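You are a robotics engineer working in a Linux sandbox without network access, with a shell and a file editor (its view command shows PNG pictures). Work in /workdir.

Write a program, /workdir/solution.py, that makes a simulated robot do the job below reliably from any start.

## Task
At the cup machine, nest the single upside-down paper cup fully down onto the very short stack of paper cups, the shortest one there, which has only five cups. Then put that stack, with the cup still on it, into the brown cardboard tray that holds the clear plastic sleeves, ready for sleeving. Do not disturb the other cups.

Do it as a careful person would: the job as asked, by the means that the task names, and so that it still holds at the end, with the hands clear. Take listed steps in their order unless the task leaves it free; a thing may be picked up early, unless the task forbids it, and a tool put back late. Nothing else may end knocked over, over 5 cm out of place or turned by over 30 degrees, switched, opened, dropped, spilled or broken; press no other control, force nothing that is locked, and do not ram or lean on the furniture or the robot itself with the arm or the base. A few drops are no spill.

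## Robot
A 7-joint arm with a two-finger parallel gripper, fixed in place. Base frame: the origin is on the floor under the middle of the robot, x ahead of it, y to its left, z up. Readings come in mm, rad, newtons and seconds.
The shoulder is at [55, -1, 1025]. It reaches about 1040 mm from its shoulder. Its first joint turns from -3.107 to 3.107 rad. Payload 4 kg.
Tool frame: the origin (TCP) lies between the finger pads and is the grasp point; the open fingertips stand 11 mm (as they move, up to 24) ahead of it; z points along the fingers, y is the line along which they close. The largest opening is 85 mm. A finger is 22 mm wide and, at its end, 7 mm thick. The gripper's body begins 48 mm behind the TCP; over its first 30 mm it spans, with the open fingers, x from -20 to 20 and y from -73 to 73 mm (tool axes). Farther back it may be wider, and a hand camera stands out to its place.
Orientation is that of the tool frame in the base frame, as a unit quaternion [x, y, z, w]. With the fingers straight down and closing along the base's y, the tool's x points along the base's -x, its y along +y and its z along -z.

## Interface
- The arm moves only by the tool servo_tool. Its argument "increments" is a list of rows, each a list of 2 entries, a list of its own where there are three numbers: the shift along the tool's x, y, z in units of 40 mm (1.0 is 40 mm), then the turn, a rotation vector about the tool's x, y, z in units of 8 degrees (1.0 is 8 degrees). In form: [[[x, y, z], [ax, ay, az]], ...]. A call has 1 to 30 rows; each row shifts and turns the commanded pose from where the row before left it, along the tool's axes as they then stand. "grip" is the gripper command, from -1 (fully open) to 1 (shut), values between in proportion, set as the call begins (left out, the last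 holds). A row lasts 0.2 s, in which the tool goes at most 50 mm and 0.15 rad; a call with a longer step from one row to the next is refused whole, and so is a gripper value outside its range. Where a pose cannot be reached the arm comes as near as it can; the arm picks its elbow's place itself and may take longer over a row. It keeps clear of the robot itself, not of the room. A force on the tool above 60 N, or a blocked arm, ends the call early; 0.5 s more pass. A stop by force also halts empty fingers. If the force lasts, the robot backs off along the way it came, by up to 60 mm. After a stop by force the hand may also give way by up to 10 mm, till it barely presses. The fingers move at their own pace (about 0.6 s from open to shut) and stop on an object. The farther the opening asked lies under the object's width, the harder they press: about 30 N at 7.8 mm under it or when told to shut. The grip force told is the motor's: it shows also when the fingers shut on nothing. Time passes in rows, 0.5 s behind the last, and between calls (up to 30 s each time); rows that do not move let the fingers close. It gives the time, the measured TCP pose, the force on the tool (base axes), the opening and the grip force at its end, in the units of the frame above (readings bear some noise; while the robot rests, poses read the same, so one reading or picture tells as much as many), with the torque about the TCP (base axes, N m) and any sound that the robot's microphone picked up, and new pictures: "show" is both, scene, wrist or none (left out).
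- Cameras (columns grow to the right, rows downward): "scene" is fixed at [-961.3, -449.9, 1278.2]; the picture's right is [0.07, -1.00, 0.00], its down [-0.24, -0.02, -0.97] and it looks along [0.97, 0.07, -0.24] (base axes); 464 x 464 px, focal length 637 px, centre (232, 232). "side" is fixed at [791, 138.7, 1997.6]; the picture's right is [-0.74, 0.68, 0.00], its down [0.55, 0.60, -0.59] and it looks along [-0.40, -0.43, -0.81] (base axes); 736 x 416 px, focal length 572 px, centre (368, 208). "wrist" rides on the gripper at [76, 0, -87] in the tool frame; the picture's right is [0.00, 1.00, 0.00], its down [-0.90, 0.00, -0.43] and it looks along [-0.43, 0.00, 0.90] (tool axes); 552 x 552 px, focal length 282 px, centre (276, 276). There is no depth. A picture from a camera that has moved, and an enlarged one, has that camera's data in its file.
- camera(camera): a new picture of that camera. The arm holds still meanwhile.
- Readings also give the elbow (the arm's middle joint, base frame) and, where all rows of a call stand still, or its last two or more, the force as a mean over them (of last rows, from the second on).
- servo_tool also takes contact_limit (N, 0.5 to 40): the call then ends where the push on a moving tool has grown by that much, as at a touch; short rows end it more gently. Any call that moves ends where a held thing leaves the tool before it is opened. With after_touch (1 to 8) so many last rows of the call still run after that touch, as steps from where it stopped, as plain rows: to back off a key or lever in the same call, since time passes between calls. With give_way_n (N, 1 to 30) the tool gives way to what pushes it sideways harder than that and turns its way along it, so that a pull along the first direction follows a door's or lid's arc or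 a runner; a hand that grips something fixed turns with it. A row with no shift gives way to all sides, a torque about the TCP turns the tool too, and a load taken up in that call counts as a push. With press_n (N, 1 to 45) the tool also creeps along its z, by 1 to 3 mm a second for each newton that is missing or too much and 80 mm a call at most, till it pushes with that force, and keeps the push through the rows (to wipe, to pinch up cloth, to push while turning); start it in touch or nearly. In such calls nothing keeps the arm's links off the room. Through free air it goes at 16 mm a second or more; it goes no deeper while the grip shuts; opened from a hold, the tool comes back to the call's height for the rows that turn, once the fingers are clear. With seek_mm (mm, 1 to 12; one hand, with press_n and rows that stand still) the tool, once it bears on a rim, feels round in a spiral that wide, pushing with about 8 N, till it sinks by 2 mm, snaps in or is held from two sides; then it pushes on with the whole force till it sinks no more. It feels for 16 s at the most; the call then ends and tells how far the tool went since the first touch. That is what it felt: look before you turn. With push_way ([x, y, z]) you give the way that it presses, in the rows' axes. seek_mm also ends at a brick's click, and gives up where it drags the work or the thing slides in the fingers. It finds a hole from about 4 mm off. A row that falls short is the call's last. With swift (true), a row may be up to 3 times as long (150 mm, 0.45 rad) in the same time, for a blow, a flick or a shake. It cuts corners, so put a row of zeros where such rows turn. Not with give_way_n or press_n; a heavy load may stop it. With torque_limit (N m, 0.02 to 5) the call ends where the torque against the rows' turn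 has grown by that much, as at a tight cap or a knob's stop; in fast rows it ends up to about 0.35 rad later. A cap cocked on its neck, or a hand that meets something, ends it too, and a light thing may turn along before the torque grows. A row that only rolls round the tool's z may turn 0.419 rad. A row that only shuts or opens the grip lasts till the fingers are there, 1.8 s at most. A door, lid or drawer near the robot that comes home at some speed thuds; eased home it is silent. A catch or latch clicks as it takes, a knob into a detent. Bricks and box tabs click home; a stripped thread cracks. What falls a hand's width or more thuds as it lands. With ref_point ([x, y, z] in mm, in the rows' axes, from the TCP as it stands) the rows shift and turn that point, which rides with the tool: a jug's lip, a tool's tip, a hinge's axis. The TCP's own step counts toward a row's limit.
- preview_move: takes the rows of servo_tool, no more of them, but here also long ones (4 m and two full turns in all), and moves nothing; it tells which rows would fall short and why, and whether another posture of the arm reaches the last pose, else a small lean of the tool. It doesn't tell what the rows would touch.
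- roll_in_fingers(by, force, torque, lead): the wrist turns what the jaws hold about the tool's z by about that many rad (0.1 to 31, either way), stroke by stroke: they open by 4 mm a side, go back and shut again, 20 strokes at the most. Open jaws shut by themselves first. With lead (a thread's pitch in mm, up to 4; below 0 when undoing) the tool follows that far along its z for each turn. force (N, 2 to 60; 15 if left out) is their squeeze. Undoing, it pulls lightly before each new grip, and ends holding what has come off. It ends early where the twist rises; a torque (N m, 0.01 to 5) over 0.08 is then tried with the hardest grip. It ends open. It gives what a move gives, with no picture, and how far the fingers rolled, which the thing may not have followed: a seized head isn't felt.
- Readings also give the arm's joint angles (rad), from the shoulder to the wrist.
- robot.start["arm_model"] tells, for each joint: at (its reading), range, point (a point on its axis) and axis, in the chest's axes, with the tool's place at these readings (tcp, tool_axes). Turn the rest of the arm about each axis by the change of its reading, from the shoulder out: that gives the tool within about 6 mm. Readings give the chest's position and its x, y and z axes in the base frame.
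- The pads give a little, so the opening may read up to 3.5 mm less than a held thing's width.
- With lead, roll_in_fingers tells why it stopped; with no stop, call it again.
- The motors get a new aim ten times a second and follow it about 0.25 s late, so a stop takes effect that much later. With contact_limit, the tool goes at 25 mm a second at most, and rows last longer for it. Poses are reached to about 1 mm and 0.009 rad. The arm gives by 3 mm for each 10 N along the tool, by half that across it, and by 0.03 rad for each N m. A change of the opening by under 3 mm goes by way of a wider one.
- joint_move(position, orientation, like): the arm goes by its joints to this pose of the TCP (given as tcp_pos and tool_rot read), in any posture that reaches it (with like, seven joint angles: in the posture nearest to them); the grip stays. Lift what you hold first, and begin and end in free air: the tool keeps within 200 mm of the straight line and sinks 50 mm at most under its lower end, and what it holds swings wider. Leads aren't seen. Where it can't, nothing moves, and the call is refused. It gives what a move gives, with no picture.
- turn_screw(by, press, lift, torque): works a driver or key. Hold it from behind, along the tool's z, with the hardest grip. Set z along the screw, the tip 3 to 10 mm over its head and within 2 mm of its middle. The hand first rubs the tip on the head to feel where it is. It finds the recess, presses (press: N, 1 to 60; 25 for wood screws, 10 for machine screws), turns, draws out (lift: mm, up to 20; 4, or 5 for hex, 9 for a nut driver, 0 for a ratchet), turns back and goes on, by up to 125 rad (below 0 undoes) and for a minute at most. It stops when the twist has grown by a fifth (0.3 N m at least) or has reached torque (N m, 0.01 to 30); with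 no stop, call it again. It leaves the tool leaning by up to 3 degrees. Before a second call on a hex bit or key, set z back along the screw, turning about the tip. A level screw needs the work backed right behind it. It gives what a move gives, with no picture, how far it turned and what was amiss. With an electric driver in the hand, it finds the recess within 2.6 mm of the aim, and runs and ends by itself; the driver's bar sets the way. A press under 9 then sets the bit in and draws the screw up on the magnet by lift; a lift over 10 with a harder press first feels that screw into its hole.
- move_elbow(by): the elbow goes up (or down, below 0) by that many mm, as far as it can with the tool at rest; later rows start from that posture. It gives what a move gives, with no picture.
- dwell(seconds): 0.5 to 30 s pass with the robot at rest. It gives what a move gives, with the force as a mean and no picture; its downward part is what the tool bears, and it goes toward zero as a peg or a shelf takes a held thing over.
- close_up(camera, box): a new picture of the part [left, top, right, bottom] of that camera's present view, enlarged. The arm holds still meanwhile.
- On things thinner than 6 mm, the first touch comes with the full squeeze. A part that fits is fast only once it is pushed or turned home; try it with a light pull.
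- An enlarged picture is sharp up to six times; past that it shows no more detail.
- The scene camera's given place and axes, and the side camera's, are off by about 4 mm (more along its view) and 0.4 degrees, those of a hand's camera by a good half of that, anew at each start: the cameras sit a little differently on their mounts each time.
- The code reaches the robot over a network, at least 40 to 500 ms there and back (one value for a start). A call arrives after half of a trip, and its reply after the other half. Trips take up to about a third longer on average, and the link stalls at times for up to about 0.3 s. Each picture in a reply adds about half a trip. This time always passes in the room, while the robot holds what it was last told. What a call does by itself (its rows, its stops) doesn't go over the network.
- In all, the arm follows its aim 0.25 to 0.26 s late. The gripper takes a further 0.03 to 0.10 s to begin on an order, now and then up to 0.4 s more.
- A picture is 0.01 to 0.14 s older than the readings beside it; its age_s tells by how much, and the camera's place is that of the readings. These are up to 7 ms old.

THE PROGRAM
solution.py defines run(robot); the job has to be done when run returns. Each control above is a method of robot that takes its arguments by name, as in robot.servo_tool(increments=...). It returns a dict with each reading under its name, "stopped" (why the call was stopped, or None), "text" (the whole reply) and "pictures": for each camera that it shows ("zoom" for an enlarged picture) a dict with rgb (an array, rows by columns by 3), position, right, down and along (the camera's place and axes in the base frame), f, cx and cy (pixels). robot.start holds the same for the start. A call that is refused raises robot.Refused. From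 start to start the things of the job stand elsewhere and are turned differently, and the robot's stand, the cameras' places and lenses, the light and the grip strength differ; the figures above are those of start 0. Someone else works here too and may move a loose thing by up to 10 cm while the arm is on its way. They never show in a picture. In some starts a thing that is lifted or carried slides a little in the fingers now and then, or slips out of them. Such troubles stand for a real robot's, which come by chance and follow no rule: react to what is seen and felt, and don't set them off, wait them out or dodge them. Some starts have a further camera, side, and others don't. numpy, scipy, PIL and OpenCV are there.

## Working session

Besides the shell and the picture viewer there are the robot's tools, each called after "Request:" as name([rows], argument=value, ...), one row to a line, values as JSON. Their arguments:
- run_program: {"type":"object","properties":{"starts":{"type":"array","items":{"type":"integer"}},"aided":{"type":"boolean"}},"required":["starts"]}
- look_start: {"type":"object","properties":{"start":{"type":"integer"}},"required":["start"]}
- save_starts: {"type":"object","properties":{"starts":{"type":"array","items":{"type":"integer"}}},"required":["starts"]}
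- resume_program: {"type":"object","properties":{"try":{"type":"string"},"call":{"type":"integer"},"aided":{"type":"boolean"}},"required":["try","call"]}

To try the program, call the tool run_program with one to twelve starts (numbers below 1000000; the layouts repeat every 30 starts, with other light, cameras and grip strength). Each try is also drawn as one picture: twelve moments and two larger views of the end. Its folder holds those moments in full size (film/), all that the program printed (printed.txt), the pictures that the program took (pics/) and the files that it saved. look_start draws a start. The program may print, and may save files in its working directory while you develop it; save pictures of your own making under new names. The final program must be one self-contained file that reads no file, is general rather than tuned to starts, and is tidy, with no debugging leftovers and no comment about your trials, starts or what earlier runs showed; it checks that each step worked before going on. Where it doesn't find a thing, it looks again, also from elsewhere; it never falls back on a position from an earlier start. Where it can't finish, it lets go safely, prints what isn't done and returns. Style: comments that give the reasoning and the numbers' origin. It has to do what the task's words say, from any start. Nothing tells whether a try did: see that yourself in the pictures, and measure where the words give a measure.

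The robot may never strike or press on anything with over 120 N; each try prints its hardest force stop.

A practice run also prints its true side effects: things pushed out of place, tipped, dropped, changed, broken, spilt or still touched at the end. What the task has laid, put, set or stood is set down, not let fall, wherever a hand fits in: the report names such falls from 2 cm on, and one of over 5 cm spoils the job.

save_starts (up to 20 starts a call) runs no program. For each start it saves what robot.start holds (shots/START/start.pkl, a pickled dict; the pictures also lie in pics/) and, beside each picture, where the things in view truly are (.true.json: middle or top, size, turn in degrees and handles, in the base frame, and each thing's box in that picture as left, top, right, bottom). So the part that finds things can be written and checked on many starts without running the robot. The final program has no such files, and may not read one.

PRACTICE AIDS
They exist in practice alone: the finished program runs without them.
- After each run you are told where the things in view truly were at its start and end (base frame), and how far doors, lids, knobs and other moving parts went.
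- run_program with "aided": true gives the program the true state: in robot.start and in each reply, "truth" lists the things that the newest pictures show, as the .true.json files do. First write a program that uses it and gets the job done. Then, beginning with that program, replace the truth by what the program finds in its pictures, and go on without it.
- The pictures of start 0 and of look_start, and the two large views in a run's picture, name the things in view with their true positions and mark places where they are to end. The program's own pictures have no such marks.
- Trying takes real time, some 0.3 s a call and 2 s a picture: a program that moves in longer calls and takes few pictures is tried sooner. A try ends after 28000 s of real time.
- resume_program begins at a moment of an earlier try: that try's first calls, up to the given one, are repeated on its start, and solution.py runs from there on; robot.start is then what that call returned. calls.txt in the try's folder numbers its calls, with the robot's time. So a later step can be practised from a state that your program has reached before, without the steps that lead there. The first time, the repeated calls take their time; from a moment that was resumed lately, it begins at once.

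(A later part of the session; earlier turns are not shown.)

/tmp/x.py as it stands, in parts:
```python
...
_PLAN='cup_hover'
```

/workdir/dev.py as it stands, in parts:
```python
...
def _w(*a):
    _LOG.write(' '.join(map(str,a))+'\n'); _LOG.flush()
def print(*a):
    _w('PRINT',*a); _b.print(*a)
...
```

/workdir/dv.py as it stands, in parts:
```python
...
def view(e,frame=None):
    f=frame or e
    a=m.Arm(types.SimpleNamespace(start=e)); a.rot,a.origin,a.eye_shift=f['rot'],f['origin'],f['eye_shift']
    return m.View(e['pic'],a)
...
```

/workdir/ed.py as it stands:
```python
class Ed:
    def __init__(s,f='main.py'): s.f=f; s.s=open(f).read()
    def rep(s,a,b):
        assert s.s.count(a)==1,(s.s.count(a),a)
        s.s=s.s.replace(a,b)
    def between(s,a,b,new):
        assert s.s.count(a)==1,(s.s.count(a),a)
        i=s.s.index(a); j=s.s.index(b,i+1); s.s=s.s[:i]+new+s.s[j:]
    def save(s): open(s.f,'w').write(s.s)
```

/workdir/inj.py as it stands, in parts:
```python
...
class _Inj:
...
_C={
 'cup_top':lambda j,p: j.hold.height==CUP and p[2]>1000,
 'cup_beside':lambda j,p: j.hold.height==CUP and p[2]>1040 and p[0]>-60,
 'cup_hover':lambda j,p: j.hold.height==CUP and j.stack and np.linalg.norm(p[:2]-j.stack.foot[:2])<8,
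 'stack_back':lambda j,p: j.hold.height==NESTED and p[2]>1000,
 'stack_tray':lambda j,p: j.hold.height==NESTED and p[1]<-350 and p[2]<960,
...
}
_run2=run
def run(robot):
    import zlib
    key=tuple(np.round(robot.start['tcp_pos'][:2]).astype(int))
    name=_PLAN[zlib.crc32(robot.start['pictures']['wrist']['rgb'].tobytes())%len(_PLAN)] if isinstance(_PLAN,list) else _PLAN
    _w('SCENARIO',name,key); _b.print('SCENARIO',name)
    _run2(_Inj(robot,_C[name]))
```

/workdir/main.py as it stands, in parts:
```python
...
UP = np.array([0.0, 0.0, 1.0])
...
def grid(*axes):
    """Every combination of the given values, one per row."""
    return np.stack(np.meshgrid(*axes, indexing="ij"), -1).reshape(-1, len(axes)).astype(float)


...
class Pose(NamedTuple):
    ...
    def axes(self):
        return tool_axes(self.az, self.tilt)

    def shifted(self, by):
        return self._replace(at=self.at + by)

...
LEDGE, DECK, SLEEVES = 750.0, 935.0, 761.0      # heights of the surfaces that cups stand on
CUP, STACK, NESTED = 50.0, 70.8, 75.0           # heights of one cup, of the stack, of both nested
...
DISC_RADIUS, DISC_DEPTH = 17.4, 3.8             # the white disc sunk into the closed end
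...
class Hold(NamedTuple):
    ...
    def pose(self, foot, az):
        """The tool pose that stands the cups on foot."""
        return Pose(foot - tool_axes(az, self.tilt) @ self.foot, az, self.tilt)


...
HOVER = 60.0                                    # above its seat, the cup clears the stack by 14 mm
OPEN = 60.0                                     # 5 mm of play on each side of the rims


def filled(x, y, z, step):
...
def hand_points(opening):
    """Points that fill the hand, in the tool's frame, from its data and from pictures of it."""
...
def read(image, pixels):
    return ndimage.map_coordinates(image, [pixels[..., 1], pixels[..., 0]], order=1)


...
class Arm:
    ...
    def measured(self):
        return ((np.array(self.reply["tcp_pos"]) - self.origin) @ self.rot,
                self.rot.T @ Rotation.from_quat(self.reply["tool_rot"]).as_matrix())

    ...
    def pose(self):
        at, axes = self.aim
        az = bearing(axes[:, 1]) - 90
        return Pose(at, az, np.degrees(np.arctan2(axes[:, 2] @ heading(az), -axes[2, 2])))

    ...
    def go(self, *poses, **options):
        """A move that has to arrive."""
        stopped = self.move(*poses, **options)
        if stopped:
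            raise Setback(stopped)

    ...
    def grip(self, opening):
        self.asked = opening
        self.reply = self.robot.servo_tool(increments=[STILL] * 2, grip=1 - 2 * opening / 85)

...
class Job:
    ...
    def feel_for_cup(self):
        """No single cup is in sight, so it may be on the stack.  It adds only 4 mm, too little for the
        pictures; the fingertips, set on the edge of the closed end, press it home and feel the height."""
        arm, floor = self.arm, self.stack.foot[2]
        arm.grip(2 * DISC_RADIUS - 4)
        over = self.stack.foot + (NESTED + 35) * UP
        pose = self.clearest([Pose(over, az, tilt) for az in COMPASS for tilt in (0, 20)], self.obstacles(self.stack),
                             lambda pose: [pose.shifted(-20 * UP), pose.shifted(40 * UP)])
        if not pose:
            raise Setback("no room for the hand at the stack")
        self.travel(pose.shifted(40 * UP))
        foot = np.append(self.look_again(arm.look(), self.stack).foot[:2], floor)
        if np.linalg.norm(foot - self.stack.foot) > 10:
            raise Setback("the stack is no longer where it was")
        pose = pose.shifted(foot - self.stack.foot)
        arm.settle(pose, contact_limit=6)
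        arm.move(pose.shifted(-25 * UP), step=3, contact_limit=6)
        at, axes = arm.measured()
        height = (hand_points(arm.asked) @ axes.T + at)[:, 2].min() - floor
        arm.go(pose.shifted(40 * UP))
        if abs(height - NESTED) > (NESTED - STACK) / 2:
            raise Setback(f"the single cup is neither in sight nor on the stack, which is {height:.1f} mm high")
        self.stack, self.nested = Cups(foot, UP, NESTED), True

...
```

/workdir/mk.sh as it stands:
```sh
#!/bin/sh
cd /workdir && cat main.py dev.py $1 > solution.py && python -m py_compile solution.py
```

```bash
cd /workdir; for s in 0 19; do head -2 runs/021_start$s/log.txt; sed -n '/INJECT/,$p' runs/021_start$s/log.txt | grep -vE "swing|raise_elbow" | sed -E 's/ q [-0-9. ]+e\[[^]]*\]//' | cut -c1-170 | head -64; done
```

```text
cwd /workdir/runs/021_start0
SCENARIO cup_hover (np.int64(-11), np.int64(-376))
INJECT slip at [55.9 81.5 1073.1]
   move [55.8 81.3 1073.0] az90 t18 op 37.2 0.0 T 100.6 injected 
PRINT Setback: injected
== free_hand
   move [55.7 81.4 1073.0] az90 t18 op 37.2 0.1 T 101.8  
   grip [55.8 81.3 1073.0] az90 t18 op 60.2 0.1 T 103.5   
   move [56.3 71.5 1099.9] az90 t18 op 60.2 0.0 T 105.8  
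== survey [-20.0 15.0 0.0]
   grip [56.3 71.6 1099.9] az90 t18 op 85.3 0.1 T 107.4   
   move [-222.1 -44.4 1166.3] az180 t-30 op 85.3 0.0 T 111.5  
   look [-222.1 -44.8 1166.7] az180 t-30 op 85.3 0.1 T 116.7   #11 | st [57.1 82.5 970.0] t0 | cup [57.1 82.5 985.0] t0
   look [-162.6 -205.2 1166.7] az180 t-30 op 85.3 0.1 T 120.7   #12 | st [57.1 82.5 970.0] t0
   look [-232.2 -354.8 1166.6] az180 t-30 op 85.3 0.1 T 124.9   #13 | st [57.1 82.5 970.0] t0
   look [-142.3 145.2 1166.7] az180 t-30 op 85.3 0.0 T 132.3   #14 | st [57.1 82.5 970.0] t0 | cup [57.1 82.5 985.0] t0
   look [-182.1 344.9 1166.8] az180 t-30 op 85.3 0.1 T 137.1   #15 | st [57.1 82.5 970.0] t0 | cup [57.1 82.5 985.0] t0
    find_tray ([-95.0 -395.6 0.5],0.61) 0.6s
    find_tops <19> 3.4s
== feel_for_cup
   grip [-182.1 344.9 1166.8] az180 t-30 op 30.5 0.1 T 143.2   
   move [-182.0 344.8 1154.4] az180 t-30 op 30.5 0.1 T 144.7  
   move [-120.1 82.1 1155.1] az80 t20 op 30.5 0.1 T 148.9  
   move [55.2 82.3 1085.3] az80 t20 op 30.5 0.0 T 151.0  
   look [54.9 82.5 1085.3] az80 t20 op 30.5 0.0 T 152.2   #16 | st [57.1 82.5 970.0] t0 | cup [57.1 82.5 985.0] t0
    fit_outline ([56.5 82.5 940.3],0.71) 0.8s
   move [57.2 82.9 1044.4] az80 t20 op 30.5 0.1 T 155.8  
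   move [57.3 83.1 1035.7] az80 t20 op 30.5 0.3 T 158.1 stopped in row 7: the force on the tool changed by as much as was aske 
   move [56.6 82.7 1085.0] az80 t20 op 30.5 0.0 T 159.5  
== deliver
== pick stack (Hold([-14.8 0.0 24.7],-45,75.00,50),Hold([11.3 0.0 31.0],20,75.00,50),Hold([21.5 0.0 59.2],20,75.00,45.50),Hold([-36.7 0.0 51.5],-40,75.00,45.50))
   grip [56.6 82.7 1085.0] az80 t20 op 60.5 0.2 T 161.1   
   move [51.7 58.8 1063.4] az80 t20 op 60.5 0.1 T 162.7  
   look [51.8 59.1 1063.2] az80 t20 op 60.5 0.0 T 163.9   #17 | st [57.1 82.5 970.0] t0 | cup [57.1 82.5 985.0] t0
    fit_outline ([56.9 83.9 935.2],0.72) 0.7s
   move [54.3 69.2 1039.6] az80 t20 op 60.5 0.0 T 166.3  
   move [56.8 83.4 997.5] az80 t20 op 60.5 0.1 T 169.0  
   grip [56.4 83.2 998.6] az80 t20 op 45.2 16.7 T 170.7   
   grip [57.4 83.7 998.5] az80 t20 op 45.2 29.1 T 172.1   
   move [57.5 83.6 1009.7] az80 t20 op 45.2 28.6 T 173.5  
   move [54.4 66.4 1056.0] az80 t20 op 45.2 29.4 T 175.0  
   move [-118.8 65.4 1080.2] az80 t20 op 45.2 29.3 T 178.2  
   move [-120.6 -395.1 1079.0] az10 t20 op 45.2 29.0 T 182.0  
   move [-85.0 -395.0 974.3] az10 t20 op 45.2 29.0 T 184.6  
   look [-85.0 -395.0 974.3] az10 t20 op 45.2 29.1 T 185.8   #18 | st [-83.6 -396.2 947.0] t1 | cup [-84.3 -396.9 961.0] t1
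    fit_outline ([22.6 -0.6 58.3 21.4],0.72) 1.8s
    find_tray ([-98.0 -394.8 0.0],0.29) 0.0s
   move [-86.8 -394.8 891.7] az10 t21 op 45.2 28.4 T 189.9  
   move [-85.7 -394.8 892.2] az10 t21 op 45.2 28.4 T 191.2  
== lower [-85.0 -395.5 761.0] _ 3
   move [-85.0 -395.5 824.7] az10 t22 op 45.2 28.9 T 195.3 stopped in row 16: the force on the tool changed by as much as was ask 
   look [-84.9 -395.5 824.8] az10 t22 op 45.2 29.2 T 196.6   #19 | st [-83.6 -396.2 797.0] t2 | cup [-83.6 -396.2 812.0] t2
    fit_outline ([21.8 -0.4 58.9 20.5],0.62) 1.5s
== release
   grip [-84.9 -395.6 824.7] az10 t22 op 60.4 0.1 T 199.9   
   move [-110.7 -399.3 889.8] az10 t22 op 60.4 0.1 T 201.7  
== survey [-40.0 30.0 0.0]
   grip [-110.7 -399.2 889.8] az10 t22 op 85.3 0.2 T 203.5   
   move [-243.4 -27.9 1164.9] az180 t-30 op 85.3 0.1 T 209.7  
   move [-242.5 -29.7 1166.3] az180 t-30 op 85.3 0.1 T 211.4  
   look [-242.5 -29.6 1166.3] az180 t-30 op 85.3 0.0 T 212.7   #20 | st [-82.9 -395.5 797.0] t1
   look [-182.8 -189.9 1167.5] az180 t-30 op 85.3 0.0 T 217.7   #21 | st [-82.9 -395.5 797.0] t1
   look [-252.1 -339.9 1167.1] az180 t-30 op 85.3 0.0 T 222.3   #22 | st [-82.9 -395.5 797.0] t1 | cup [-83.6 -396.2 812.0] t1
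   look [-161.6 160.3 1166.7] az180 t-30 op 85.3 0.0 T 230.2   #23 | st [-82.9 -395.5 797.0] t1
   look [-201.9 360.2 1166.9] az180 t-30 op 85.3 0.1 T 234.9   #24 | st [-82.9 -395.5 797.0] t1
    find_tray ([-95.4 -395.8 0.5],0.64) 0.7s
cwd /workdir/runs/021_start19
SCENARIO cup_hover (np.int64(370), np.int64(272))
INJECT slip at [57.3 80.4 1057.0]
   move [57.3 80.4 1056.9] az65 t21 op 39.5 0.1 T 93.2 injected 
PRINT Setback: injected
== free_hand
   move [57.3 80.4 1056.9] az65 t21 op 39.5 0.1 T 94.0  
   grip [57.3 80.4 1056.9] az65 t21 op 59.7 0.0 T 95.6   
   move [47.0 56.9 1119.7] az65 t21 op 59.7 0.0 T 99.0  
== survey [-20.0 15.0 0.0]
   grip [46.6 57.4 1120.5] az65 t21 op 85.1 0.0 T 100.4   
   move [-121.8 58.3 1154.5] az65 t21 op 85.1 0.0 T 103.2  
   move [-222.7 -44.9 1156.3] az180 t-30 op 85.1 0.1 T 107.8  
   move [-224.2 -44.8 1167.2] az180 t-30 op 85.1 0.0 T 109.3  
   look [-222.7 -45.3 1166.8] az180 t-30 op 85.1 0.2 T 111.8   #12 | st [55.7 81.1 970.0] t0 | cup [55.7 81.1 986.0] t0
   look [-162.6 -205.1 1166.8] az180 t-30 op 85.1 0.0 T 115.1   #13 | st [55.7 81.1 970.0] t0
   look [-232.3 -355.2 1166.4] az180 t-30 op 85.1 0.1 T 119.1   #14 | st [55.7 81.1 970.0] t0
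   look [-142.1 144.4 1166.7] az180 t-30 op 85.1 0.0 T 125.3   #15 | st [55.7 81.1 970.0] t0 | cup [55.7 81.1 986.0] t0
   move [-183.3 348.6 1166.6] az180 t-30 op 85.1 0.1 T 127.4  
   look [-183.5 349.0 1166.9] az180 t-30 op 85.1 0.1 T 128.2   #16 | st [55.7 81.1 970.0] t0 | cup [55.7 81.1 986.0] t0
    find_tray ([-92.4 -394.9 0.5],0.64) 0.7s
    find_tops <19> 3.3s
== feel_for_cup
   grip [-183.5 348.4 1167.3] az180 t-30 op 30.4 0.0 T 133.7   
   move [-184.0 347.4 1156.2] az180 t-30 op 30.4 0.0 T 134.7  
   move [-118.5 80.3 1154.3] az60 t20 op 30.4 0.1 T 139.1  
   move [55.8 81.9 1084.1] az60 t20 op 30.4 0.0 T 140.9  
   look [55.7 81.6 1084.5] az60 t20 op 30.4 0.1 T 141.7   #17 | st [55.7 81.1 970.0] t0 | cup [55.7 81.1 986.0] t0
    fit_outline ([56.4 84.4 941.0],0.69) 0.7s
   move [56.8 83.0 1045.0] az60 t20 op 30.4 0.0 T 144.7  
   move [57.0 83.1 1044.9] az60 t20 op 30.4 0.1 T 145.6  
   move [56.3 84.3 1045.5] az60 t20 op 30.4 0.0 T 146.4  
   move [55.6 85.1 1035.7] az60 t20 op 30.4 0.0 T 148.4 stopped in row 7: the force on the tool changed by as much as was aske 
   move [56.0 83.6 1083.4] az60 t20 op 30.4 0.1 T 149.4  
== deliver
== pick stack (Hold([-14.8 0.0 24.7],-45,75.00,50),Hold([11.3 0.0 31.0],20,75.00,50),Hold([21.5 0.0 59.2],20,75.00,45.50),Hold([-36.7 0.0 51.5],-40,75.00,45.50))
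   grip [55.9 84.1 1083.4] az60 t20 op 60.4 0.0 T 150.9   
   move [48.7 61.9 1063.2] az70 t20 op 60.4 0.0 T 152.0  
   look [48.5 62.2 1063.0] az70 t20 op 60.4 0.1 T 152.8   #18 | st [55.7 81.1 970.0] t0 | cup [55.7 81.1 985.0] t0
    fit_outline ([56.2 83.9 935.9],0.68) 0.7s
   move [48.6 69.7 1042.1] az70 t20 op 60.4 0.1 T 154.6  
   move [50.3 70.6 1039.3] az70 t20 op 60.4 0.0 T 155.4  
   move [51.1 69.2 1040.5] az70 t20 op 60.4 0.0 T 156.2  
   move [58.1 84.4 997.2] az70 t20 op 60.4 0.0 T 158.6  
   move [58.1 84.3 997.5] az70 t20 op 60.4 0.1 T 159.4  
   move [56.5 83.2 998.7] az70 t20 op 60.4 0.1 T 160.2  
   grip [56.6 83.2 998.9] az70 t20 op 45.2 19.3 T 161.6   
   grip [56.6 83.2 998.9] az70 t20 op 45.2 26.3 T 162.6   
   move [56.9 84.5 1010.2] az70 t20 op 45.2 25.8 T 163.7  
   move [51.0 69.3 1058.8] az70 t20 op 45.2 26.9 T 164.8  
   move [-121.4 67.9 1078.0] az70 t20 op 45.2 26.4 T 166.9  
   move [-117.6 -396.4 1081.9] az10 t20 op 45.2 26.4 T 170.3  
   move [-82.6 -397.0 974.9] az10 t20 op 45.2 25.7 T 172.5  
   look [-82.6 -397.0 974.9] az10 t20 op 45.2 26.2 T 174.0   #19 | st [-82.9 -399.7 947.0] t1 | cup [-83.6 -399.0 962.0] t1
    fit_outline ([21.6 0.5 58.7 22.8],0.76) 1.4s
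    find_tray ([-95.4 -392.7 -0.5],0.34) 0.0s
   move [-84.7 -396.8 891.2] az10 t23 op 45.2 26.2 T 177.2  
   move [-85.2 -395.7 891.0] az10 t23 op 45.2 26.6 T 178.0  
   move [-85.1 -395.8 892.1] az10 t23 op 45.2 26.3 T 178.8  
== lower [-82.4 -394.8 761.0] _ 3
   move [-84.4 -396.0 825.4] az10 t23 op 45.2 26.8 T 182.4 stopped in row 15: the force on the tool changed by as much as was ask 
   look [-85.0 -395.1 825.4] az10 t23 op 45.2 26.2 T 183.2   #20 | st [-84.3 -396.9 797.0] t3 | cup [-85.0 -397.6 812.0] t3
    fit_outline ([17.1 0.6 60.7 17.5],0.67) 1.8s
== release
   grip [-84.7 -394.8 824.4] az10 t23 op 60.6 0.0 T 186.3   
   move [-112.5 -400.5 890.5] az10 t23 op 60.6 0.1 T 187.7  
```

```bash
cd /workdir && python - <<'E'
from ed import Ed
e=Ed()
e.rep('''        at, axes = arm.measured()
        height = (hand_points(arm.asked) @ axes.T + at)[:, 2].min() - floor
        arm.go(pose.shifted(40 * UP))
        if abs(height - NESTED) > (NESTED - STACK) / 2:
''','''        at, axes = arm.measured()
        height = (at + FINGERTIPS @ axes.T)[:, 2].min() - floor
        arm.go(pose.shifted(40 * UP))
        if not (STACK + NESTED) / 2 < height < NESTED + 3:
''')
e.rep('''OPEN = 60.0                                     # 5 mm of play on each side of the rims
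''','''OPEN = 60.0                                     # 5 mm of play on each side of the rims
FINGERTIPS = grid((-11, 11), [0], [23.5])       # their edges in the tool's frame, 30 mm open
''')
e.rep('''arm.grip(2 * DISC_RADIUS - 4)''','''arm.grip(30)''')
e.save()
s=open('inj.py').read()
s=s[:s.index('_run2=run')]+'''_run2=run
def _once(name,fn):
    f=getattr(Job,name); st=[]
    def g(s,*a,**k):
        r=f(s,*a,**k)
        if not st: st.append(1); fn(s)
        return r
    setattr(Job,name,g)
def _mv(name,by):
    def fn(j): c=getattr(j,name); setattr(j,name,c._replace(foot=c.foot+by))
    return fn
def run(robot):
    name=_PLAN[int(_os.getcwd().split('start')[-1])]
    _w('SCENARIO',name); _b.print('SCENARIO',name)
    if name in _C: robot=_Inj(robot,_C[name])
    if name=='miss_cup': _once('survey',lambda j:setattr(j,'cup',None))
    if name=='moved_cup': _once('survey',_mv('cup',(-10,95,0)))
    if name=='moved_cup2': _once('survey',_mv('cup',(40,-80,0)))
    if name=='moved_stack': _once('survey',lambda j:setattr(j,'stack',j.stack._replace(foot=np.array([26,85,DECK]) if j.stack.foot[0]>40 else np.array([56,80,DECK]))))
    if name=='moved_tray': _once('survey',lambda j:setattr(j,'tray',j.tray+(-40,20,0)))
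    _run2(robot)
'''
open('inj.py','w').write(s)
E
(cat inj.py; echo "_PLAN={1:'miss_cup',2:'moved_cup',3:'moved_stack',5:'moved_tray',6:'cup_top',7:'cup_beside',8:'stack_back',9:'stack_tray',10:'cup_beside',12:'stack_back'}") > /tmp/x.py; ./mk.sh /tmp/x.py && echo ok
```

```text
ok
```

Request:
run_program(starts=[1,2,3,5,6,7,8,9], aided=true)

```text
start 1: the program ran to its end; ended at 216 s after 104 calls; force stops 0; side effects: none; picture: runs/022_start1/film.png
truly, at the start (base frame, mm): paper cup stack middle [517.0, -394.0, 970.0], turned 27.0 degrees; cardboard tray middle [93.0, -648.0, 784.0], turned -135.0 degrees; top cup middle [224.0, -470.0, 859.0], turned 134.0 degrees; top cup middle [206.0, -518.0, 859.0], turned 174.0 degrees; main switch middle [-103.0, -745.0, 1310.0], turned to 90.0 degrees (shut 0.0, open 90.0); paper cup stack middle [224.0, -470.0, 815.0], turned 134.0 degrees; top cup middle [288.0, -389.0, 876.0], turned -105.0 degrees; paper cup stack middle [205.0, -518.0, 815.0], turned 174.0 degrees; top cup middle [301.0, -507.0, 918.0], turned -80.0 degrees; top cup middle [301.0, -446.0, 880.0], turned -135.0 degrees
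truly, at the end (base frame, mm): paper cup stack middle [96.0, -667.0, 797.0], turned 37.0 degrees; cardboard tray middle [93.0, -648.0, 784.0], turned -135.0 degrees; top cup middle [674.0, -122.0, 947.0], turned 85.0 degrees; top cup middle [716.0, -5.0, 956.0], turned -106.0 degrees; paper cup stack middle [674.0, -122.0, 895.0], turned 85.0 degrees; paper cup stack middle [717.0, -4.0, 903.0], turned -106.0 degrees; top cup middle [622.0, 78.0, 876.0], turned -160.0 degrees; top cup middle [541.0, 145.0, 876.0], turned 66.0 degrees; counted cup stack middle [622.0, 78.0, 823.0], turned -160.0 degrees; paper cup stack middle [674.0, -122.0, 809.0], turned 85.0 degrees; counted cup stack middle [541.0, 145.0, 823.0], turned 66.0 degrees; paper cup stack middle [717.0, -4.0, 813.0], turned -106.0 degrees; top cup middle [467.0, 212.0, 876.0], turned -135.0 degrees; counted cup stack middle [467.0, 212.0, 823.0], turned -135.0 degrees; top cup middle [527.0, 279.0, 876.0], turned -68.0 degrees
truly, parts that move: main switch turns from 0 (shut) to 90 (open) degrees: 90 at the start, 90 to 90 on the way, 90 at the end; deck stop button slides from 0 (shut) to 3 (open) mm: -0 at the start, -0 to -0 on the way, -0 at the end; deck start button slides from 0 (shut) to 3 (open) mm: -0 at the start, -0 to -0 on the way, -0 at the end; heater switch turns from 0 (shut) to 60 (open) degrees: 0 at the start, 0 to 0 on the way, 0 at the end; green start button slides from 0 (shut) to 4 (open) mm: -0 at the start, -0 to -0 on the way, -0 at the end; red stop button slides from 0 (shut) to 4 (open) mm: -0 at the start, -0 to -0 on the way, -0 at the end; mould carousel turns from 0 (shut) to 360 (open) degrees: 0 at the start, 0 to 0 on the way, 0 at the end
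SCENARIO miss_cup
Setback: the single cup is neither in sight nor on the stack, which is 70.7 mm high
Done: the cup is nested on the short stack, and the stack stands in the tray.

start 2: the program ran to its end; ended at 182 s after 88 calls; force stops 0; side effects: none; picture: runs/022_start2/film.png
truly, at the start (base frame, mm): paper cup stack middle [675.0, 71.0, 970.0], turned -160.0 degrees; cardboard tray middle [524.0, -392.0, 784.0], turned -90.0 degrees; top cup middle [476.0, -18.0, 872.0], turned 106.0 degrees; top cup middle [478.0, -72.0, 876.0], turned -60.0 degrees; top cup middle [528.0, -103.0, 880.0], turned -90.0 degrees; top cup middle [571.0, -146.0, 918.0], turned -35.0 degrees; paper cup stack middle [477.0, -16.0, 821.0], turned 106.0 degrees; top cup middle [627.0, -114.0, 939.0], turned 60.0 degrees; paper cup stack middle [479.0, -70.0, 823.0], turned -60.0 degrees; top cup middle [579.0, -94.0, 880.0], turned 180.0 degrees; top cup middle [676.0, -96.0, 977.0], turned -123.0 degrees; top cup middle [491.0, -174.0, 859.0], turned 179.0 degrees; paper cup stack middle [529.0, -102.0, 825.0], turned -90.0 degrees; paper cup stack middle [572.0, -147.0, 865.0], turned -35.0 degrees; paper cup stack middle [627.0, -115.0, 886.0], turned 60.0 degrees; paper cup stack middle [676.0, -96.0, 924.0], turned -123.0 degrees
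truly, at the end (base frame, mm): paper cup stack middle [537.0, -403.0, 797.0], turned -149.0 degrees; cardboard tray middle [524.0, -392.0, 784.0], turned -90.0 degrees; top cup middle [563.0, 390.0, 947.0], turned 130.0 degrees; top cup middle [510.0, 503.0, 956.0], turned -61.0 degrees; paper cup stack middle [563.0, 390.0, 895.0], turned 130.0 degrees; paper cup stack middle [510.0, 503.0, 903.0], turned -61.0 degrees; top cup middle [385.0, 495.0, 876.0], turned -115.0 degrees; top cup middle [280.0, 485.0, 876.0], turned 111.0 degrees; counted cup stack middle [385.0, 495.0, 823.0], turned -115.0 degrees; paper cup stack middle [563.0, 390.0, 809.0], turned 130.0 degrees; paper cup stack middle [510.0, 504.0, 813.0], turned -61.0 degrees; counted cup stack middle [280.0, 485.0, 823.0], turned 111.0 degrees; top cup middle [180.0, 480.0, 876.0], turned -90.0 degrees; deck stop button middle [717.0, 79.0, 955.0], slid to -0.0 (shut 0.0, open 3.0); counted cup stack middle [275.0, 580.0, 823.0], turned 178.0 degrees; counted cup stack middle [180.0, 480.0, 823.0], turned -90.0 degrees
truly, parts that move: deck start button slides from 0 (shut) to 3 (open) mm: -0 at the start, -0 to -0 on the way, -0 at the end; deck stop button slides from 0 (shut) to 3 (open) mm: -0 at the start, -0 to -0 on the way, -0 at the end; main switch turns from 0 (shut) to 90 (open) degrees: 90 at the start, 90 to 90 on the way, 90 at the end; heater switch turns from 0 (shut) to 60 (open) degrees: 0 at the start, 0 to 0 on the way, 0 at the end; green start button slides from 0 (shut) to 4 (open) mm: -0 at the start, -0 to -0 on the way, -0 at the end; red stop button slides from 0 (shut) to 4 (open) mm: -0 at the start, -0 to -0 on the way, -0 at the end; mould carousel turns from 0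 (shut) to 360 (open) degrees: 0 at the start, 0 to 0 on the way, 0 at the end; speed dial turns from 0 (shut) to 180 (open) degrees: 90 at the start, 90 to 90 on the way, 90 at the end
SCENARIO moved_cup
Done: the cup is nested on the short stack, and the stack stands in the tray.

start 3: the program ran to its end; ended at 167 s after 75 calls; force stops 0; side effects: none; picture: runs/022_start3/film.png
truly, at the start (base frame, mm): paper cup stack middle [660.0, 138.0, 970.0], turned -66.0 degrees; cardboard tray middle [524.0, -342.0, 784.0], turned -90.0 degrees; top cup middle [563.0, 440.0, 947.0], turned 130.0 degrees; paper cup stack middle [563.0, 440.0, 895.0], turned 130.0 degrees; top cup middle [476.0, 32.0, 872.0], turned 106.0 degrees; top cup middle [510.0, 553.0, 956.0], turned -61.0 degrees; top cup middle [478.0, -22.0, 876.0], turned -60.0 degrees; top cup middle [385.0, 545.0, 876.0], turned -115.0 degrees; top cup middle [510.0, 200.0, 775.0], turned -90.0 degrees; paper cup stack middle [477.0, 34.0, 821.0], turned 106.0 degrees; paper cup stack middle [510.0, 553.0, 903.0], turned -61.0 degrees; top cup middle [280.0, 535.0, 876.0], turned 111.0 degrees; deck start button middle [717.0, 103.0, 955.0], slid to -0.0 (shut 0.0, open 3.0); paper cup stack middle [563.0, 440.0, 809.0], turned 130.0 degrees; top cup middle [528.0, -53.0, 880.0], turned -90.0 degrees; paper cup stack middle [479.0, -20.0, 823.0], turned -60.0 degrees
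truly, at the end (base frame, mm): paper cup stack middle [540.0, -358.0, 797.0], turned 115.0 degrees; cardboard tray middle [524.0, -342.0, 784.0], turned -90.0 degrees; top cup middle [563.0, 440.0, 947.0], turned 130.0 degrees; top cup middle [510.0, 553.0, 956.0], turned -61.0 degrees; paper cup stack middle [563.0, 440.0, 895.0], turned 130.0 degrees; paper cup stack middle [510.0, 553.0, 903.0], turned -61.0 degrees; top cup middle [385.0, 545.0, 876.0], turned -115.0 degrees; top cup middle [280.0, 535.0, 876.0], turned 111.0 degrees; counted cup stack middle [385.0, 545.0, 823.0], turned -115.0 degrees; paper cup stack middle [563.0, 440.0, 809.0], turned 130.0 degrees; paper cup stack middle [510.0, 554.0, 813.0], turned -61.0 degrees; counted cup stack middle [280.0, 535.0, 823.0], turned 111.0 degrees; top cup middle [180.0, 530.0, 876.0], turned -90.0 degrees; counted cup stack middle [180.0, 530.0, 823.0], turned -90.0 degrees
truly, parts that move: deck start button slides from 0 (shut) to 3 (open) mm: -0 at the start, -0 to -0 on the way, -0 at the end; deck stop button slides from 0 (shut) to 3 (open) mm: -0 at the start, -0 to -0 on the way, -0 at the end; main switch turns from 0 (shut) to 90 (open) degrees: 90 at the start, 90 to 90 on the way, 90 at the end; heater switch turns from 0 (shut) to 60 (open) degrees: 0 at the start, 0 to 0 on the way, 0 at the end; green start button slides from 0 (shut) to 4 (open) mm: -0 at the start, -0 to -0 on the way, -0 at the end; red stop button slides from 0 (shut) to 4 (open) mm: -0 at the start, -0 to -0 on the way, -0 at the end
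SCENARIO moved_stack
Done: the cup is nested on the short stack, and the stack stands in the tray.

start 5: the program ran to its end; ended at 313 s after 115 calls; force stops 0; side effects: none; picture: runs/022_start5/film.png
truly, at the start (base frame, mm): paper cup stack middle [668.0, 70.0, 970.0], turned 72.0 degrees; cardboard tray middle [524.0, -392.0, 784.0], turned -90.0 degrees; top cup middle [491.0, -174.0, 859.0], turned 179.0 degrees; top cup middle [512.0, -221.0, 859.0], turned -141.0 degrees; top cup middle [478.0, -72.0, 876.0], turned -60.0 degrees; top cup middle [571.0, -146.0, 918.0], turned -35.0 degrees; top cup middle [528.0, -103.0, 880.0], turned -90.0 degrees; paper cup stack middle [490.0, -174.0, 815.0], turned 179.0 degrees; paper cup stack middle [512.0, -222.0, 815.0], turned -141.0 degrees; top cup middle [642.0, -259.0, 968.0], turned 164.0 degrees; top cup middle [476.0, -18.0, 872.0], turned 106.0 degrees; paper cup stack middle [572.0, -147.0, 865.0], turned -35.0 degrees; paper cup stack middle [479.0, -70.0, 823.0], turned -60.0 degrees; top cup middle [627.0, -114.0, 939.0], turned 60.0 degrees; paper cup stack middle [642.0, -259.0, 916.0], turned 164.0 degrees; paper cup stack middle [529.0, -102.0, 825.0], turned -90.0 degrees
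truly, at the end (base frame, mm): paper cup stack middle [537.0, -404.0, 797.0], turned 162.0 degrees; cardboard tray middle [524.0, -392.0, 784.0], turned -90.0 degrees; top cup middle [563.0, 390.0, 947.0], turned 130.0 degrees; top cup middle [510.0, 503.0, 956.0], turned -61.0 degrees; paper cup stack middle [563.0, 390.0, 895.0], turned 130.0 degrees; paper cup stack middle [510.0, 503.0, 903.0], turned -61.0 degrees; top cup middle [385.0, 495.0, 876.0], turned -115.0 degrees; top cup middle [280.0, 485.0, 876.0], turned 111.0 degrees; counted cup stack middle [385.0, 495.0, 823.0], turned -115.0 degrees; paper cup stack middle [563.0, 390.0, 809.0], turned 130.0 degrees; counted cup stack middle [280.0, 485.0, 823.0], turned 111.0 degrees; paper cup stack middle [510.0, 504.0, 813.0], turned -61.0 degrees; top cup middle [180.0, 480.0, 876.0], turned -90.0 degrees; counted cup stack middle [180.0, 480.0, 823.0], turned -90.0 degrees
truly, parts that move: deck start button slides from 0 (shut) to 3 (open) mm: -0 at the start, -0 to -0 on the way, -0 at the end; deck stop button slides from 0 (shut) to 3 (open) mm: -0 at the start, -0 to -0 on the way, -0 at the end; main switch turns from 0 (shut) to 90 (open) degrees: 90 at the start, 90 to 90 on the way, 90 at the end; heater switch turns from 0 (shut) to 60 (open) degrees: 0 at the start, 0 to 0 on the way, 0 at the end; mould carousel turns from 0 (shut) to 360 (open) degrees: 0 at the start, 0 to 0 on the way, 0 at the end
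SCENARIO moved_tray
Setback: the tray is no longer where it was
Done: the cup is nested on the short stack, and the stack stands in the tray.

start 6: the program ran to its end; ended at 215 s after 108 calls; force stops 0; side effects: none; picture: runs/022_start6/film.png
truly, at the start (base frame, mm): paper cup stack middle [589.0, -395.0, 970.0], turned 27.0 degrees; cardboard tray middle [164.0, -648.0, 784.0], turned -135.0 degrees; top cup middle [395.0, -349.0, 872.0], turned 61.0 degrees; top cup middle [359.0, -389.0, 876.0], turned -105.0 degrees; top cup middle [371.0, -446.0, 880.0], turned -135.0 degrees; paper cup stack middle [397.0, -349.0, 821.0], turned 61.0 degrees; top cup middle [371.0, -507.0, 918.0], turned -80.0 degrees; top cup middle [434.0, -524.0, 939.0], turned 15.0 degrees; top cup middle [414.0, -476.0, 880.0], turned 135.0 degrees; paper cup stack middle [360.0, -388.0, 823.0], turned -105.0 degrees; top cup middle [481.0, -546.0, 977.0], turned -168.0 degrees; top cup middle [295.0, -470.0, 859.0], turned 134.0 degrees; deck start button middle [615.0, -469.0, 955.0], slid to -0.0 (shut 0.0, open 3.0); paper cup stack middle [373.0, -445.0, 825.0], turned -135.0 degrees; paper cup stack middle [434.0, -525.0, 886.0], turned 15.0 degrees; paper cup stack middle [371.0, -508.0, 865.0], turned -80.0 degrees
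truly, at the end (base frame, mm): paper cup stack middle [165.0, -666.0, 797.0], turned 36.0 degrees; cardboard tray middle [164.0, -648.0, 784.0], turned -135.0 degrees; top cup middle [745.0, -122.0, 947.0], turned 85.0 degrees; top cup middle [787.0, -5.0, 956.0], turned -106.0 degrees; paper cup stack middle [745.0, -122.0, 895.0], turned 85.0 degrees; paper cup stack middle [787.0, -4.0, 903.0], turned -106.0 degrees; top cup middle [693.0, 78.0, 876.0], turned -160.0 degrees; top cup middle [612.0, 145.0, 876.0], turned 66.0 degrees; counted cup stack middle [693.0, 78.0, 823.0], turned -160.0 degrees; paper cup stack middle [745.0, -122.0, 809.0], turned 85.0 degrees; counted cup stack middle [612.0, 145.0, 823.0], turned 66.0 degrees; paper cup stack middle [788.0, -4.0, 813.0], turned -106.0 degrees; top cup middle [537.0, 212.0, 876.0], turned -135.0 degrees; counted cup stack middle [537.0, 212.0, 823.0], turned -135.0 degrees; top cup middle [597.0, 279.0, 876.0], turned -68.0 degrees
truly, parts that move: deck start button slides from 0 (shut) to 3 (open) mm: -0 at the start, -0 to -0 on the way, -0 at the end; deck stop button slides from 0 (shut) to 3 (open) mm: -0 at the start, -0 to -0 on the way, -0 at the end; main switch turns from 0 (shut) to 90 (open) degrees: 90 at the start, 90 to 90 on the way, 90 at the end; heater switch turns from 0 (shut) to 60 (open) degrees: 0 at the start, 0 to 0 on the way, 0 at the end; green start button slides from 0 (shut) to 4 (open) mm: -0 at the start, -0 to -0 on the way, -0 at the end; red stop button slides from 0 (shut) to 4 (open) mm: -0 at the start, -0 to -0 on the way, -0 at the end; mould carousel turns from 0 (shut) to 360 (open) degrees: 0 at the start, 0 to 0 on the way, 0 at the end; speed dial turns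 from 0 (shut) to 180 (open) degrees: 90 at the start, 90 to 90 on the way, 90 at the end
SCENARIO cup_top
Setback: injected
Done: the cup is nested on the short stack, and the stack stands in the tray.

start 7: the program ran to its end; ended at 508 s after 247 calls; force stops 0; side effects: none; picture: runs/022_start7/film.png
truly, at the start (base frame, mm): paper cup stack middle [552.0, -376.0, 970.0], turned -9.0 degrees; cardboard tray middle [128.0, -612.0, 784.0], turned -135.0 degrees; top cup middle [709.0, -87.0, 947.0], turned 85.0 degrees; paper cup stack middle [710.0, -87.0, 895.0], turned 85.0 degrees; top cup middle [752.0, 30.0, 956.0], turned -106.0 degrees; top cup middle [658.0, 113.0, 876.0], turned -160.0 degrees; top cup middle [576.0, 180.0, 876.0], turned 66.0 degrees; top cup middle [359.0, -314.0, 872.0], turned 61.0 degrees; paper cup stack middle [752.0, 31.0, 903.0], turned -106.0 degrees; top cup middle [502.0, -219.0, 775.0], turned -135.0 degrees; top cup middle [502.0, 247.0, 876.0], turned -135.0 degrees; counted cup stack middle [658.0, 113.0, 823.0], turned -160.0 degrees; counted cup stack middle [576.0, 180.0, 823.0], turned 66.0 degrees; paper cup stack middle [710.0, -87.0, 809.0], turned 85.0 degrees; paper cup stack middle [361.0, -314.0, 821.0], turned 61.0 degrees; top cup middle [323.0, -353.0, 876.0], turned -105.0 degrees
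truly, at the end (base frame, mm): paper cup stack middle [553.0, -377.0, 970.0], turned -9.0 degrees; cardboard tray middle [128.0, -612.0, 784.0], turned -135.0 degrees; deck start button middle [580.0, -434.0, 955.0], slid to -0.0 (shut 0.0, open 3.0); deck stop button middle [598.0, -416.0, 955.0], slid to -0.0 (shut 0.0, open 3.0); top cup middle [544.0, -529.0, 964.0], turned -32.0 degrees; top cup middle [445.0, -510.0, 977.0], turned -168.0 degrees; top cup middle [450.0, -562.0, 993.0], turned 92.0 degrees; top cup middle [495.0, -542.0, 939.0], turned 133.0 degrees; paper cup stack middle [446.0, -510.0, 924.0], turned -168.0 degrees; paper cup stack middle [543.0, -527.0, 911.0], turned -32.0 degrees; top cup middle [398.0, -488.0, 939.0], turned 15.0 degrees; paper cup stack middle [448.0, -562.0, 941.0], turned 92.0 degrees; top cup middle [451.0, -614.0, 1002.0], turned -147.0 degrees; paper cup stack middle [495.0, -542.0, 886.0], turned 133.0 degrees; paper cup stack middle [398.0, -489.0, 886.0], turned 15.0 degrees; top cup middle [379.0, -441.0, 880.0], turned 135.0 degrees
truly, parts that move: deck start button slides from 0 (shut) to 3 (open) mm: -0 at the start, -0 to -0 on the way, -0 at the end; deck stop button slides from 0 (shut) to 3 (open) mm: -0 at the start, -0 to -0 on the way, -0 at the end; main switch turns from 0 (shut) to 90 (open) degrees: 90 at the start, 90 to 90 on the way, 90 at the end; heater switch turns from 0 (shut) to 60 (open) degrees: 0 at the start, 0 to 0 on the way, 0 at the end; green start button slides from 0 (shut) to 4 (open) mm: -0 at the start, -0 to -0 on the way, -0 at the end; red stop button slides from 0 (shut) to 4 (open) mm: -0 at the start, -0 to -0 on the way, -0 at the end
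SCENARIO cup_beside
Setback: injected
Setback: the single cup is neither in sight nor on the stack, which is 71.0 mm high
Setback: the single cup is neither in sight nor on the stack, which is 70.7 mm high
Setback: the single cup is neither in sight nor on the stack, which is 70.9 mm high
Setback: the single cup is neither in sight nor on the stack, which is 70.8 mm high
Setback: the single cup is neither in sight nor on the stack, which is 70.8 mm high
Setback: the single cup is neither in sight nor on the stack, which is 71.0 mm high
Setback: the single cup is neither in sight nor on the stack, which is 71.0 mm high
Setback: the single cup is neither in sight nor on the stack, which is 71.0 mm high
Setback: the single cup is neither in sight nor on the stack, which is 70.7 mm high
Not done: the cup is not nested (too many setbacks).

start 8: the program ran to its end; ended at 414 s after 190 calls; force stops 0; side effects: none; picture: runs/022_start8/film.png
truly, at the start (base frame, mm): paper cup stack middle [524.0, -401.0, 970.0], turned -141.0 degrees; cardboard tray middle [93.0, -648.0, 784.0], turned -135.0 degrees; top cup middle [324.0, -349.0, 872.0], turned 61.0 degrees; top cup middle [288.0, -389.0, 876.0], turned -105.0 degrees; top cup middle [301.0, -446.0, 880.0], turned -135.0 degrees; top cup middle [301.0, -507.0, 918.0], turned -80.0 degrees; top cup middle [363.0, -524.0, 939.0], turned 15.0 degrees; paper cup stack middle [326.0, -349.0, 821.0], turned 61.0 degrees; top cup middle [410.0, -546.0, 977.0], turned -168.0 degrees; top cup middle [343.0, -476.0, 880.0], turned 135.0 degrees; paper cup stack middle [289.0, -388.0, 823.0], turned -105.0 degrees; top cup middle [224.0, -470.0, 859.0], turned 134.0 degrees; paper cup stack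 middle [301.0, -508.0, 865.0], turned -80.0 degrees; paper cup stack middle [302.0, -445.0, 825.0], turned -135.0 degrees; paper cup stack middle [363.0, -525.0, 886.0], turned 15.0 degrees; paper cup stack middle [410.0, -546.0, 924.0], turned -168.0 degrees
truly, at the end (base frame, mm): paper cup stack middle [434.0, -287.0, 790.0], turned -132.0 degrees; cardboard tray middle [93.0, -648.0, 784.0], turned -135.0 degrees; top cup middle [674.0, -123.0, 947.0], turned 85.0 degrees; top cup middle [716.0, -5.0, 956.0], turned -106.0 degrees; paper cup stack middle [674.0, -123.0, 895.0], turned 85.0 degrees; paper cup stack middle [717.0, -5.0, 903.0], turned -106.0 degrees; top cup middle [622.0, 78.0, 876.0], turned -160.0 degrees; paper cup stack middle [674.0, -122.0, 809.0], turned 85.0 degrees; top cup middle [541.0, 145.0, 876.0], turned 66.0 degrees; counted cup stack middle [622.0, 78.0, 823.0], turned -160.0 degrees; paper cup stack middle [717.0, -4.0, 813.0], turned -106.0 degrees; counted cup stack middle [541.0, 145.0, 823.0], turned 66.0 degrees; deck stop button middle [563.0, -451.0, 955.0], slid to -0.0 (shut 0.0, open 3.0); top cup middle [467.0, 212.0, 876.0], turned -135.0 degrees; deck start button middle [544.0, -469.0, 955.0], slid to -0.0 (shut 0.0, open 3.0); top cup middle [324.0, -349.0, 872.0], turned 61.0 degrees
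truly, parts that move: deck stop button slides from 0 (shut) to 3 (open) mm: -0 at the start, -0 to -0 on the way, -0 at the end; deck start button slides from 0 (shut) to 3 (open) mm: -0 at the start, -0 to -0 on the way, -0 at the end; main switch turns from 0 (shut) to 90 (open) degrees: 90 at the start, 90 to 90 on the way, 90 at the end; green start button slides from 0 (shut) to 4 (open) mm: -0 at the start, -0 to -0 on the way, -0 at the end; red stop button slides from 0 (shut) to 4 (open) mm: -0 at the start, -0 to -0 on the way, -0 at the end
SCENARIO stack_back
Setback: injected
Setback: the short stack is not to be seen
Setback: the short stack is not to be seen
Setback: the short stack is not to be seen
Setback: the short stack is not to be seen
Setback: the short stack is not to be seen
Setback: the short stack is not to be seen
Setback: the short stack is not to be seen
Setback: the short stack is not to be seen
Setback: the short stack is not to be seen
Not done: the cup is not nested (too many setbacks).

start 9: the program ran to its end; ended at 210 s after 95 calls; force stops 0; side effects: deck stack was dropped, not set down; paper cup stack was let fall 15 cm into its place; picture: runs/022_start9/film.png
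truly, at the start (base frame, mm): paper cup stack middle [492.0, -393.0, 970.0], turned -136.0 degrees; cardboard tray middle [58.0, -612.0, 784.0], turned -135.0 degrees; top cup middle [189.0, -435.0, 859.0], turned 134.0 degrees; top cup middle [171.0, -483.0, 859.0], turned 174.0 degrees; top cup middle [265.0, -472.0, 918.0], turned -80.0 degrees; top cup middle [252.0, -353.0, 876.0], turned -105.0 degrees; top cup middle [265.0, -410.0, 880.0], turned -135.0 degrees; top cup middle [236.0, -601.0, 968.0], turned 119.0 degrees; paper cup stack middle [189.0, -434.0, 815.0], turned 134.0 degrees; paper cup stack middle [170.0, -483.0, 815.0], turned 174.0 degrees; paper cup stack middle [265.0, -473.0, 865.0], turned -80.0 degrees; top cup middle [327.0, -488.0, 939.0], turned 15.0 degrees; top cup middle [289.0, -314.0, 872.0], turned 61.0 degrees; paper cup stack middle [235.0, -601.0, 916.0], turned 119.0 degrees; cup shell stack middle [204.0, -711.0, 1180.0], turned -135.0 degrees; top cup middle [308.0, -441.0, 880.0], turned 135.0 degrees
truly, at the end (base frame, mm): paper cup stack middle [53.0, -623.0, 797.0], turned -125.0 degrees; cardboard tray middle [58.0, -612.0, 784.0], turned -135.0 degrees; top cup middle [639.0, -87.0, 947.0], turned 85.0 degrees; top cup middle [681.0, 30.0, 956.0], turned -106.0 degrees; paper cup stack middle [639.0, -87.0, 895.0], turned 85.0 degrees; paper cup stack middle [681.0, 31.0, 903.0], turned -106.0 degrees; top cup middle [587.0, 113.0, 876.0], turned -160.0 degrees; top cup middle [506.0, 180.0, 876.0], turned 66.0 degrees; counted cup stack middle [587.0, 113.0, 823.0], turned -160.0 degrees; paper cup stack middle [639.0, -87.0, 809.0], turned 85.0 degrees; counted cup stack middle [506.0, 180.0, 823.0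], turned 66.0 degrees; paper cup stack middle [682.0, 32.0, 813.0], turned -106.0 degrees; top cup middle [569.0, 251.0, 876.0], turned 133.0 degrees; top cup middle [431.0, 247.0, 876.0], turned -135.0 degrees; counted cup stack middle [569.0, 251.0, 823.0], turned 133.0 degrees; counted cup stack middle [431.0, 247.0, 823.0], turned -135.0 degrees
truly, parts that move: deck start button slides from 0 (shut) to 3 (open) mm: -0 at the start, -0 to -0 on the way, -0 at the end; deck stop button slides from 0 (shut) to 3 (open) mm: -0 at the start, -0 to -0 on the way, -0 at the end; mould carousel turns from 0 (shut) to 360 (open) degrees: 0 at the start, 0 to 0 on the way, 0 at the end
SCENARIO stack_tray
Setback: injected
Done: the cup is nested on the short stack, and the stack stands in the tray.
```

```bash
cd /workdir && for s in 7 8; do sed -n '/INJECT/,$p' runs/022_start$s/log.txt | grep -E "INJECT|look" | sed -E 's/op .* T / /' | cut -c1-150 | head -7; done; cat > t_v.py <<'E'
import sys,re,numpy as np, cv2, main as m, dv
ims=[]
for a in sys.argv[1:]:
    run,k=a.split(':'); v=dv.view(dv.raw(run)[int(k)]); ims.append(dv.bgr(v))
cv2.imwrite('/tmp/a.png',np.hstack(ims))
E
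python t_v.py 022_start7:15 022_start8:17
```

```text
INJECT slip at [-16.7 64.6 1057.5]
   look [-222.4 -45.0 1166.3] az180 t-30  90.6   #10 | st [35.9 79.7 970.0] t0
   look [-162.8 -205.2 1166.3] az180 t-30  93.8   #11 | st [35.9 79.7 970.0] t0
   look [-232.8 -354.7 1166.6] az180 t-30  96.9   #12 | st [35.9 79.7 970.0] t0
   look [-142.5 145.0 1166.3] az180 t-30  103.3   #13 | st [35.9 79.7 970.0] t0
   look [-182.3 345.1 1166.7] az180 t-30  107.0   #14 | st [35.9 79.7 970.0] t0
   look [36.4 77.8 1085.1] az90 t20  119.4   #15 | st [35.9 79.7 970.0] t0
INJECT slip at [-17.4 85.9 1010.0]
   look [-222.2 -45.3 1166.5] az180 t-30  140.0   #15 | st [-111.1 109.4 790.0] t180
   look [-162.7 -204.9 1166.9] az180 t-30  142.9   #16 | st [-111.1 109.4 790.0] t180
   look [-232.4 -354.6 1166.7] az180 t-30  145.7   #17 | st [-111.1 109.4 790.0] t180
   look [-142.3 144.9 1167.0] az180 t-30  152.1   #18 | st [-111.1 109.4 790.0] t180
   look [-182.2 345.6 1167.1] az180 t-30  155.6   #19 | st [-111.1 109.4 790.0] t180
   look [-242.1 -30.1 1166.4] az180 t-30  170.1   #20 | st [-111.1 109.4 790.0] t180
```

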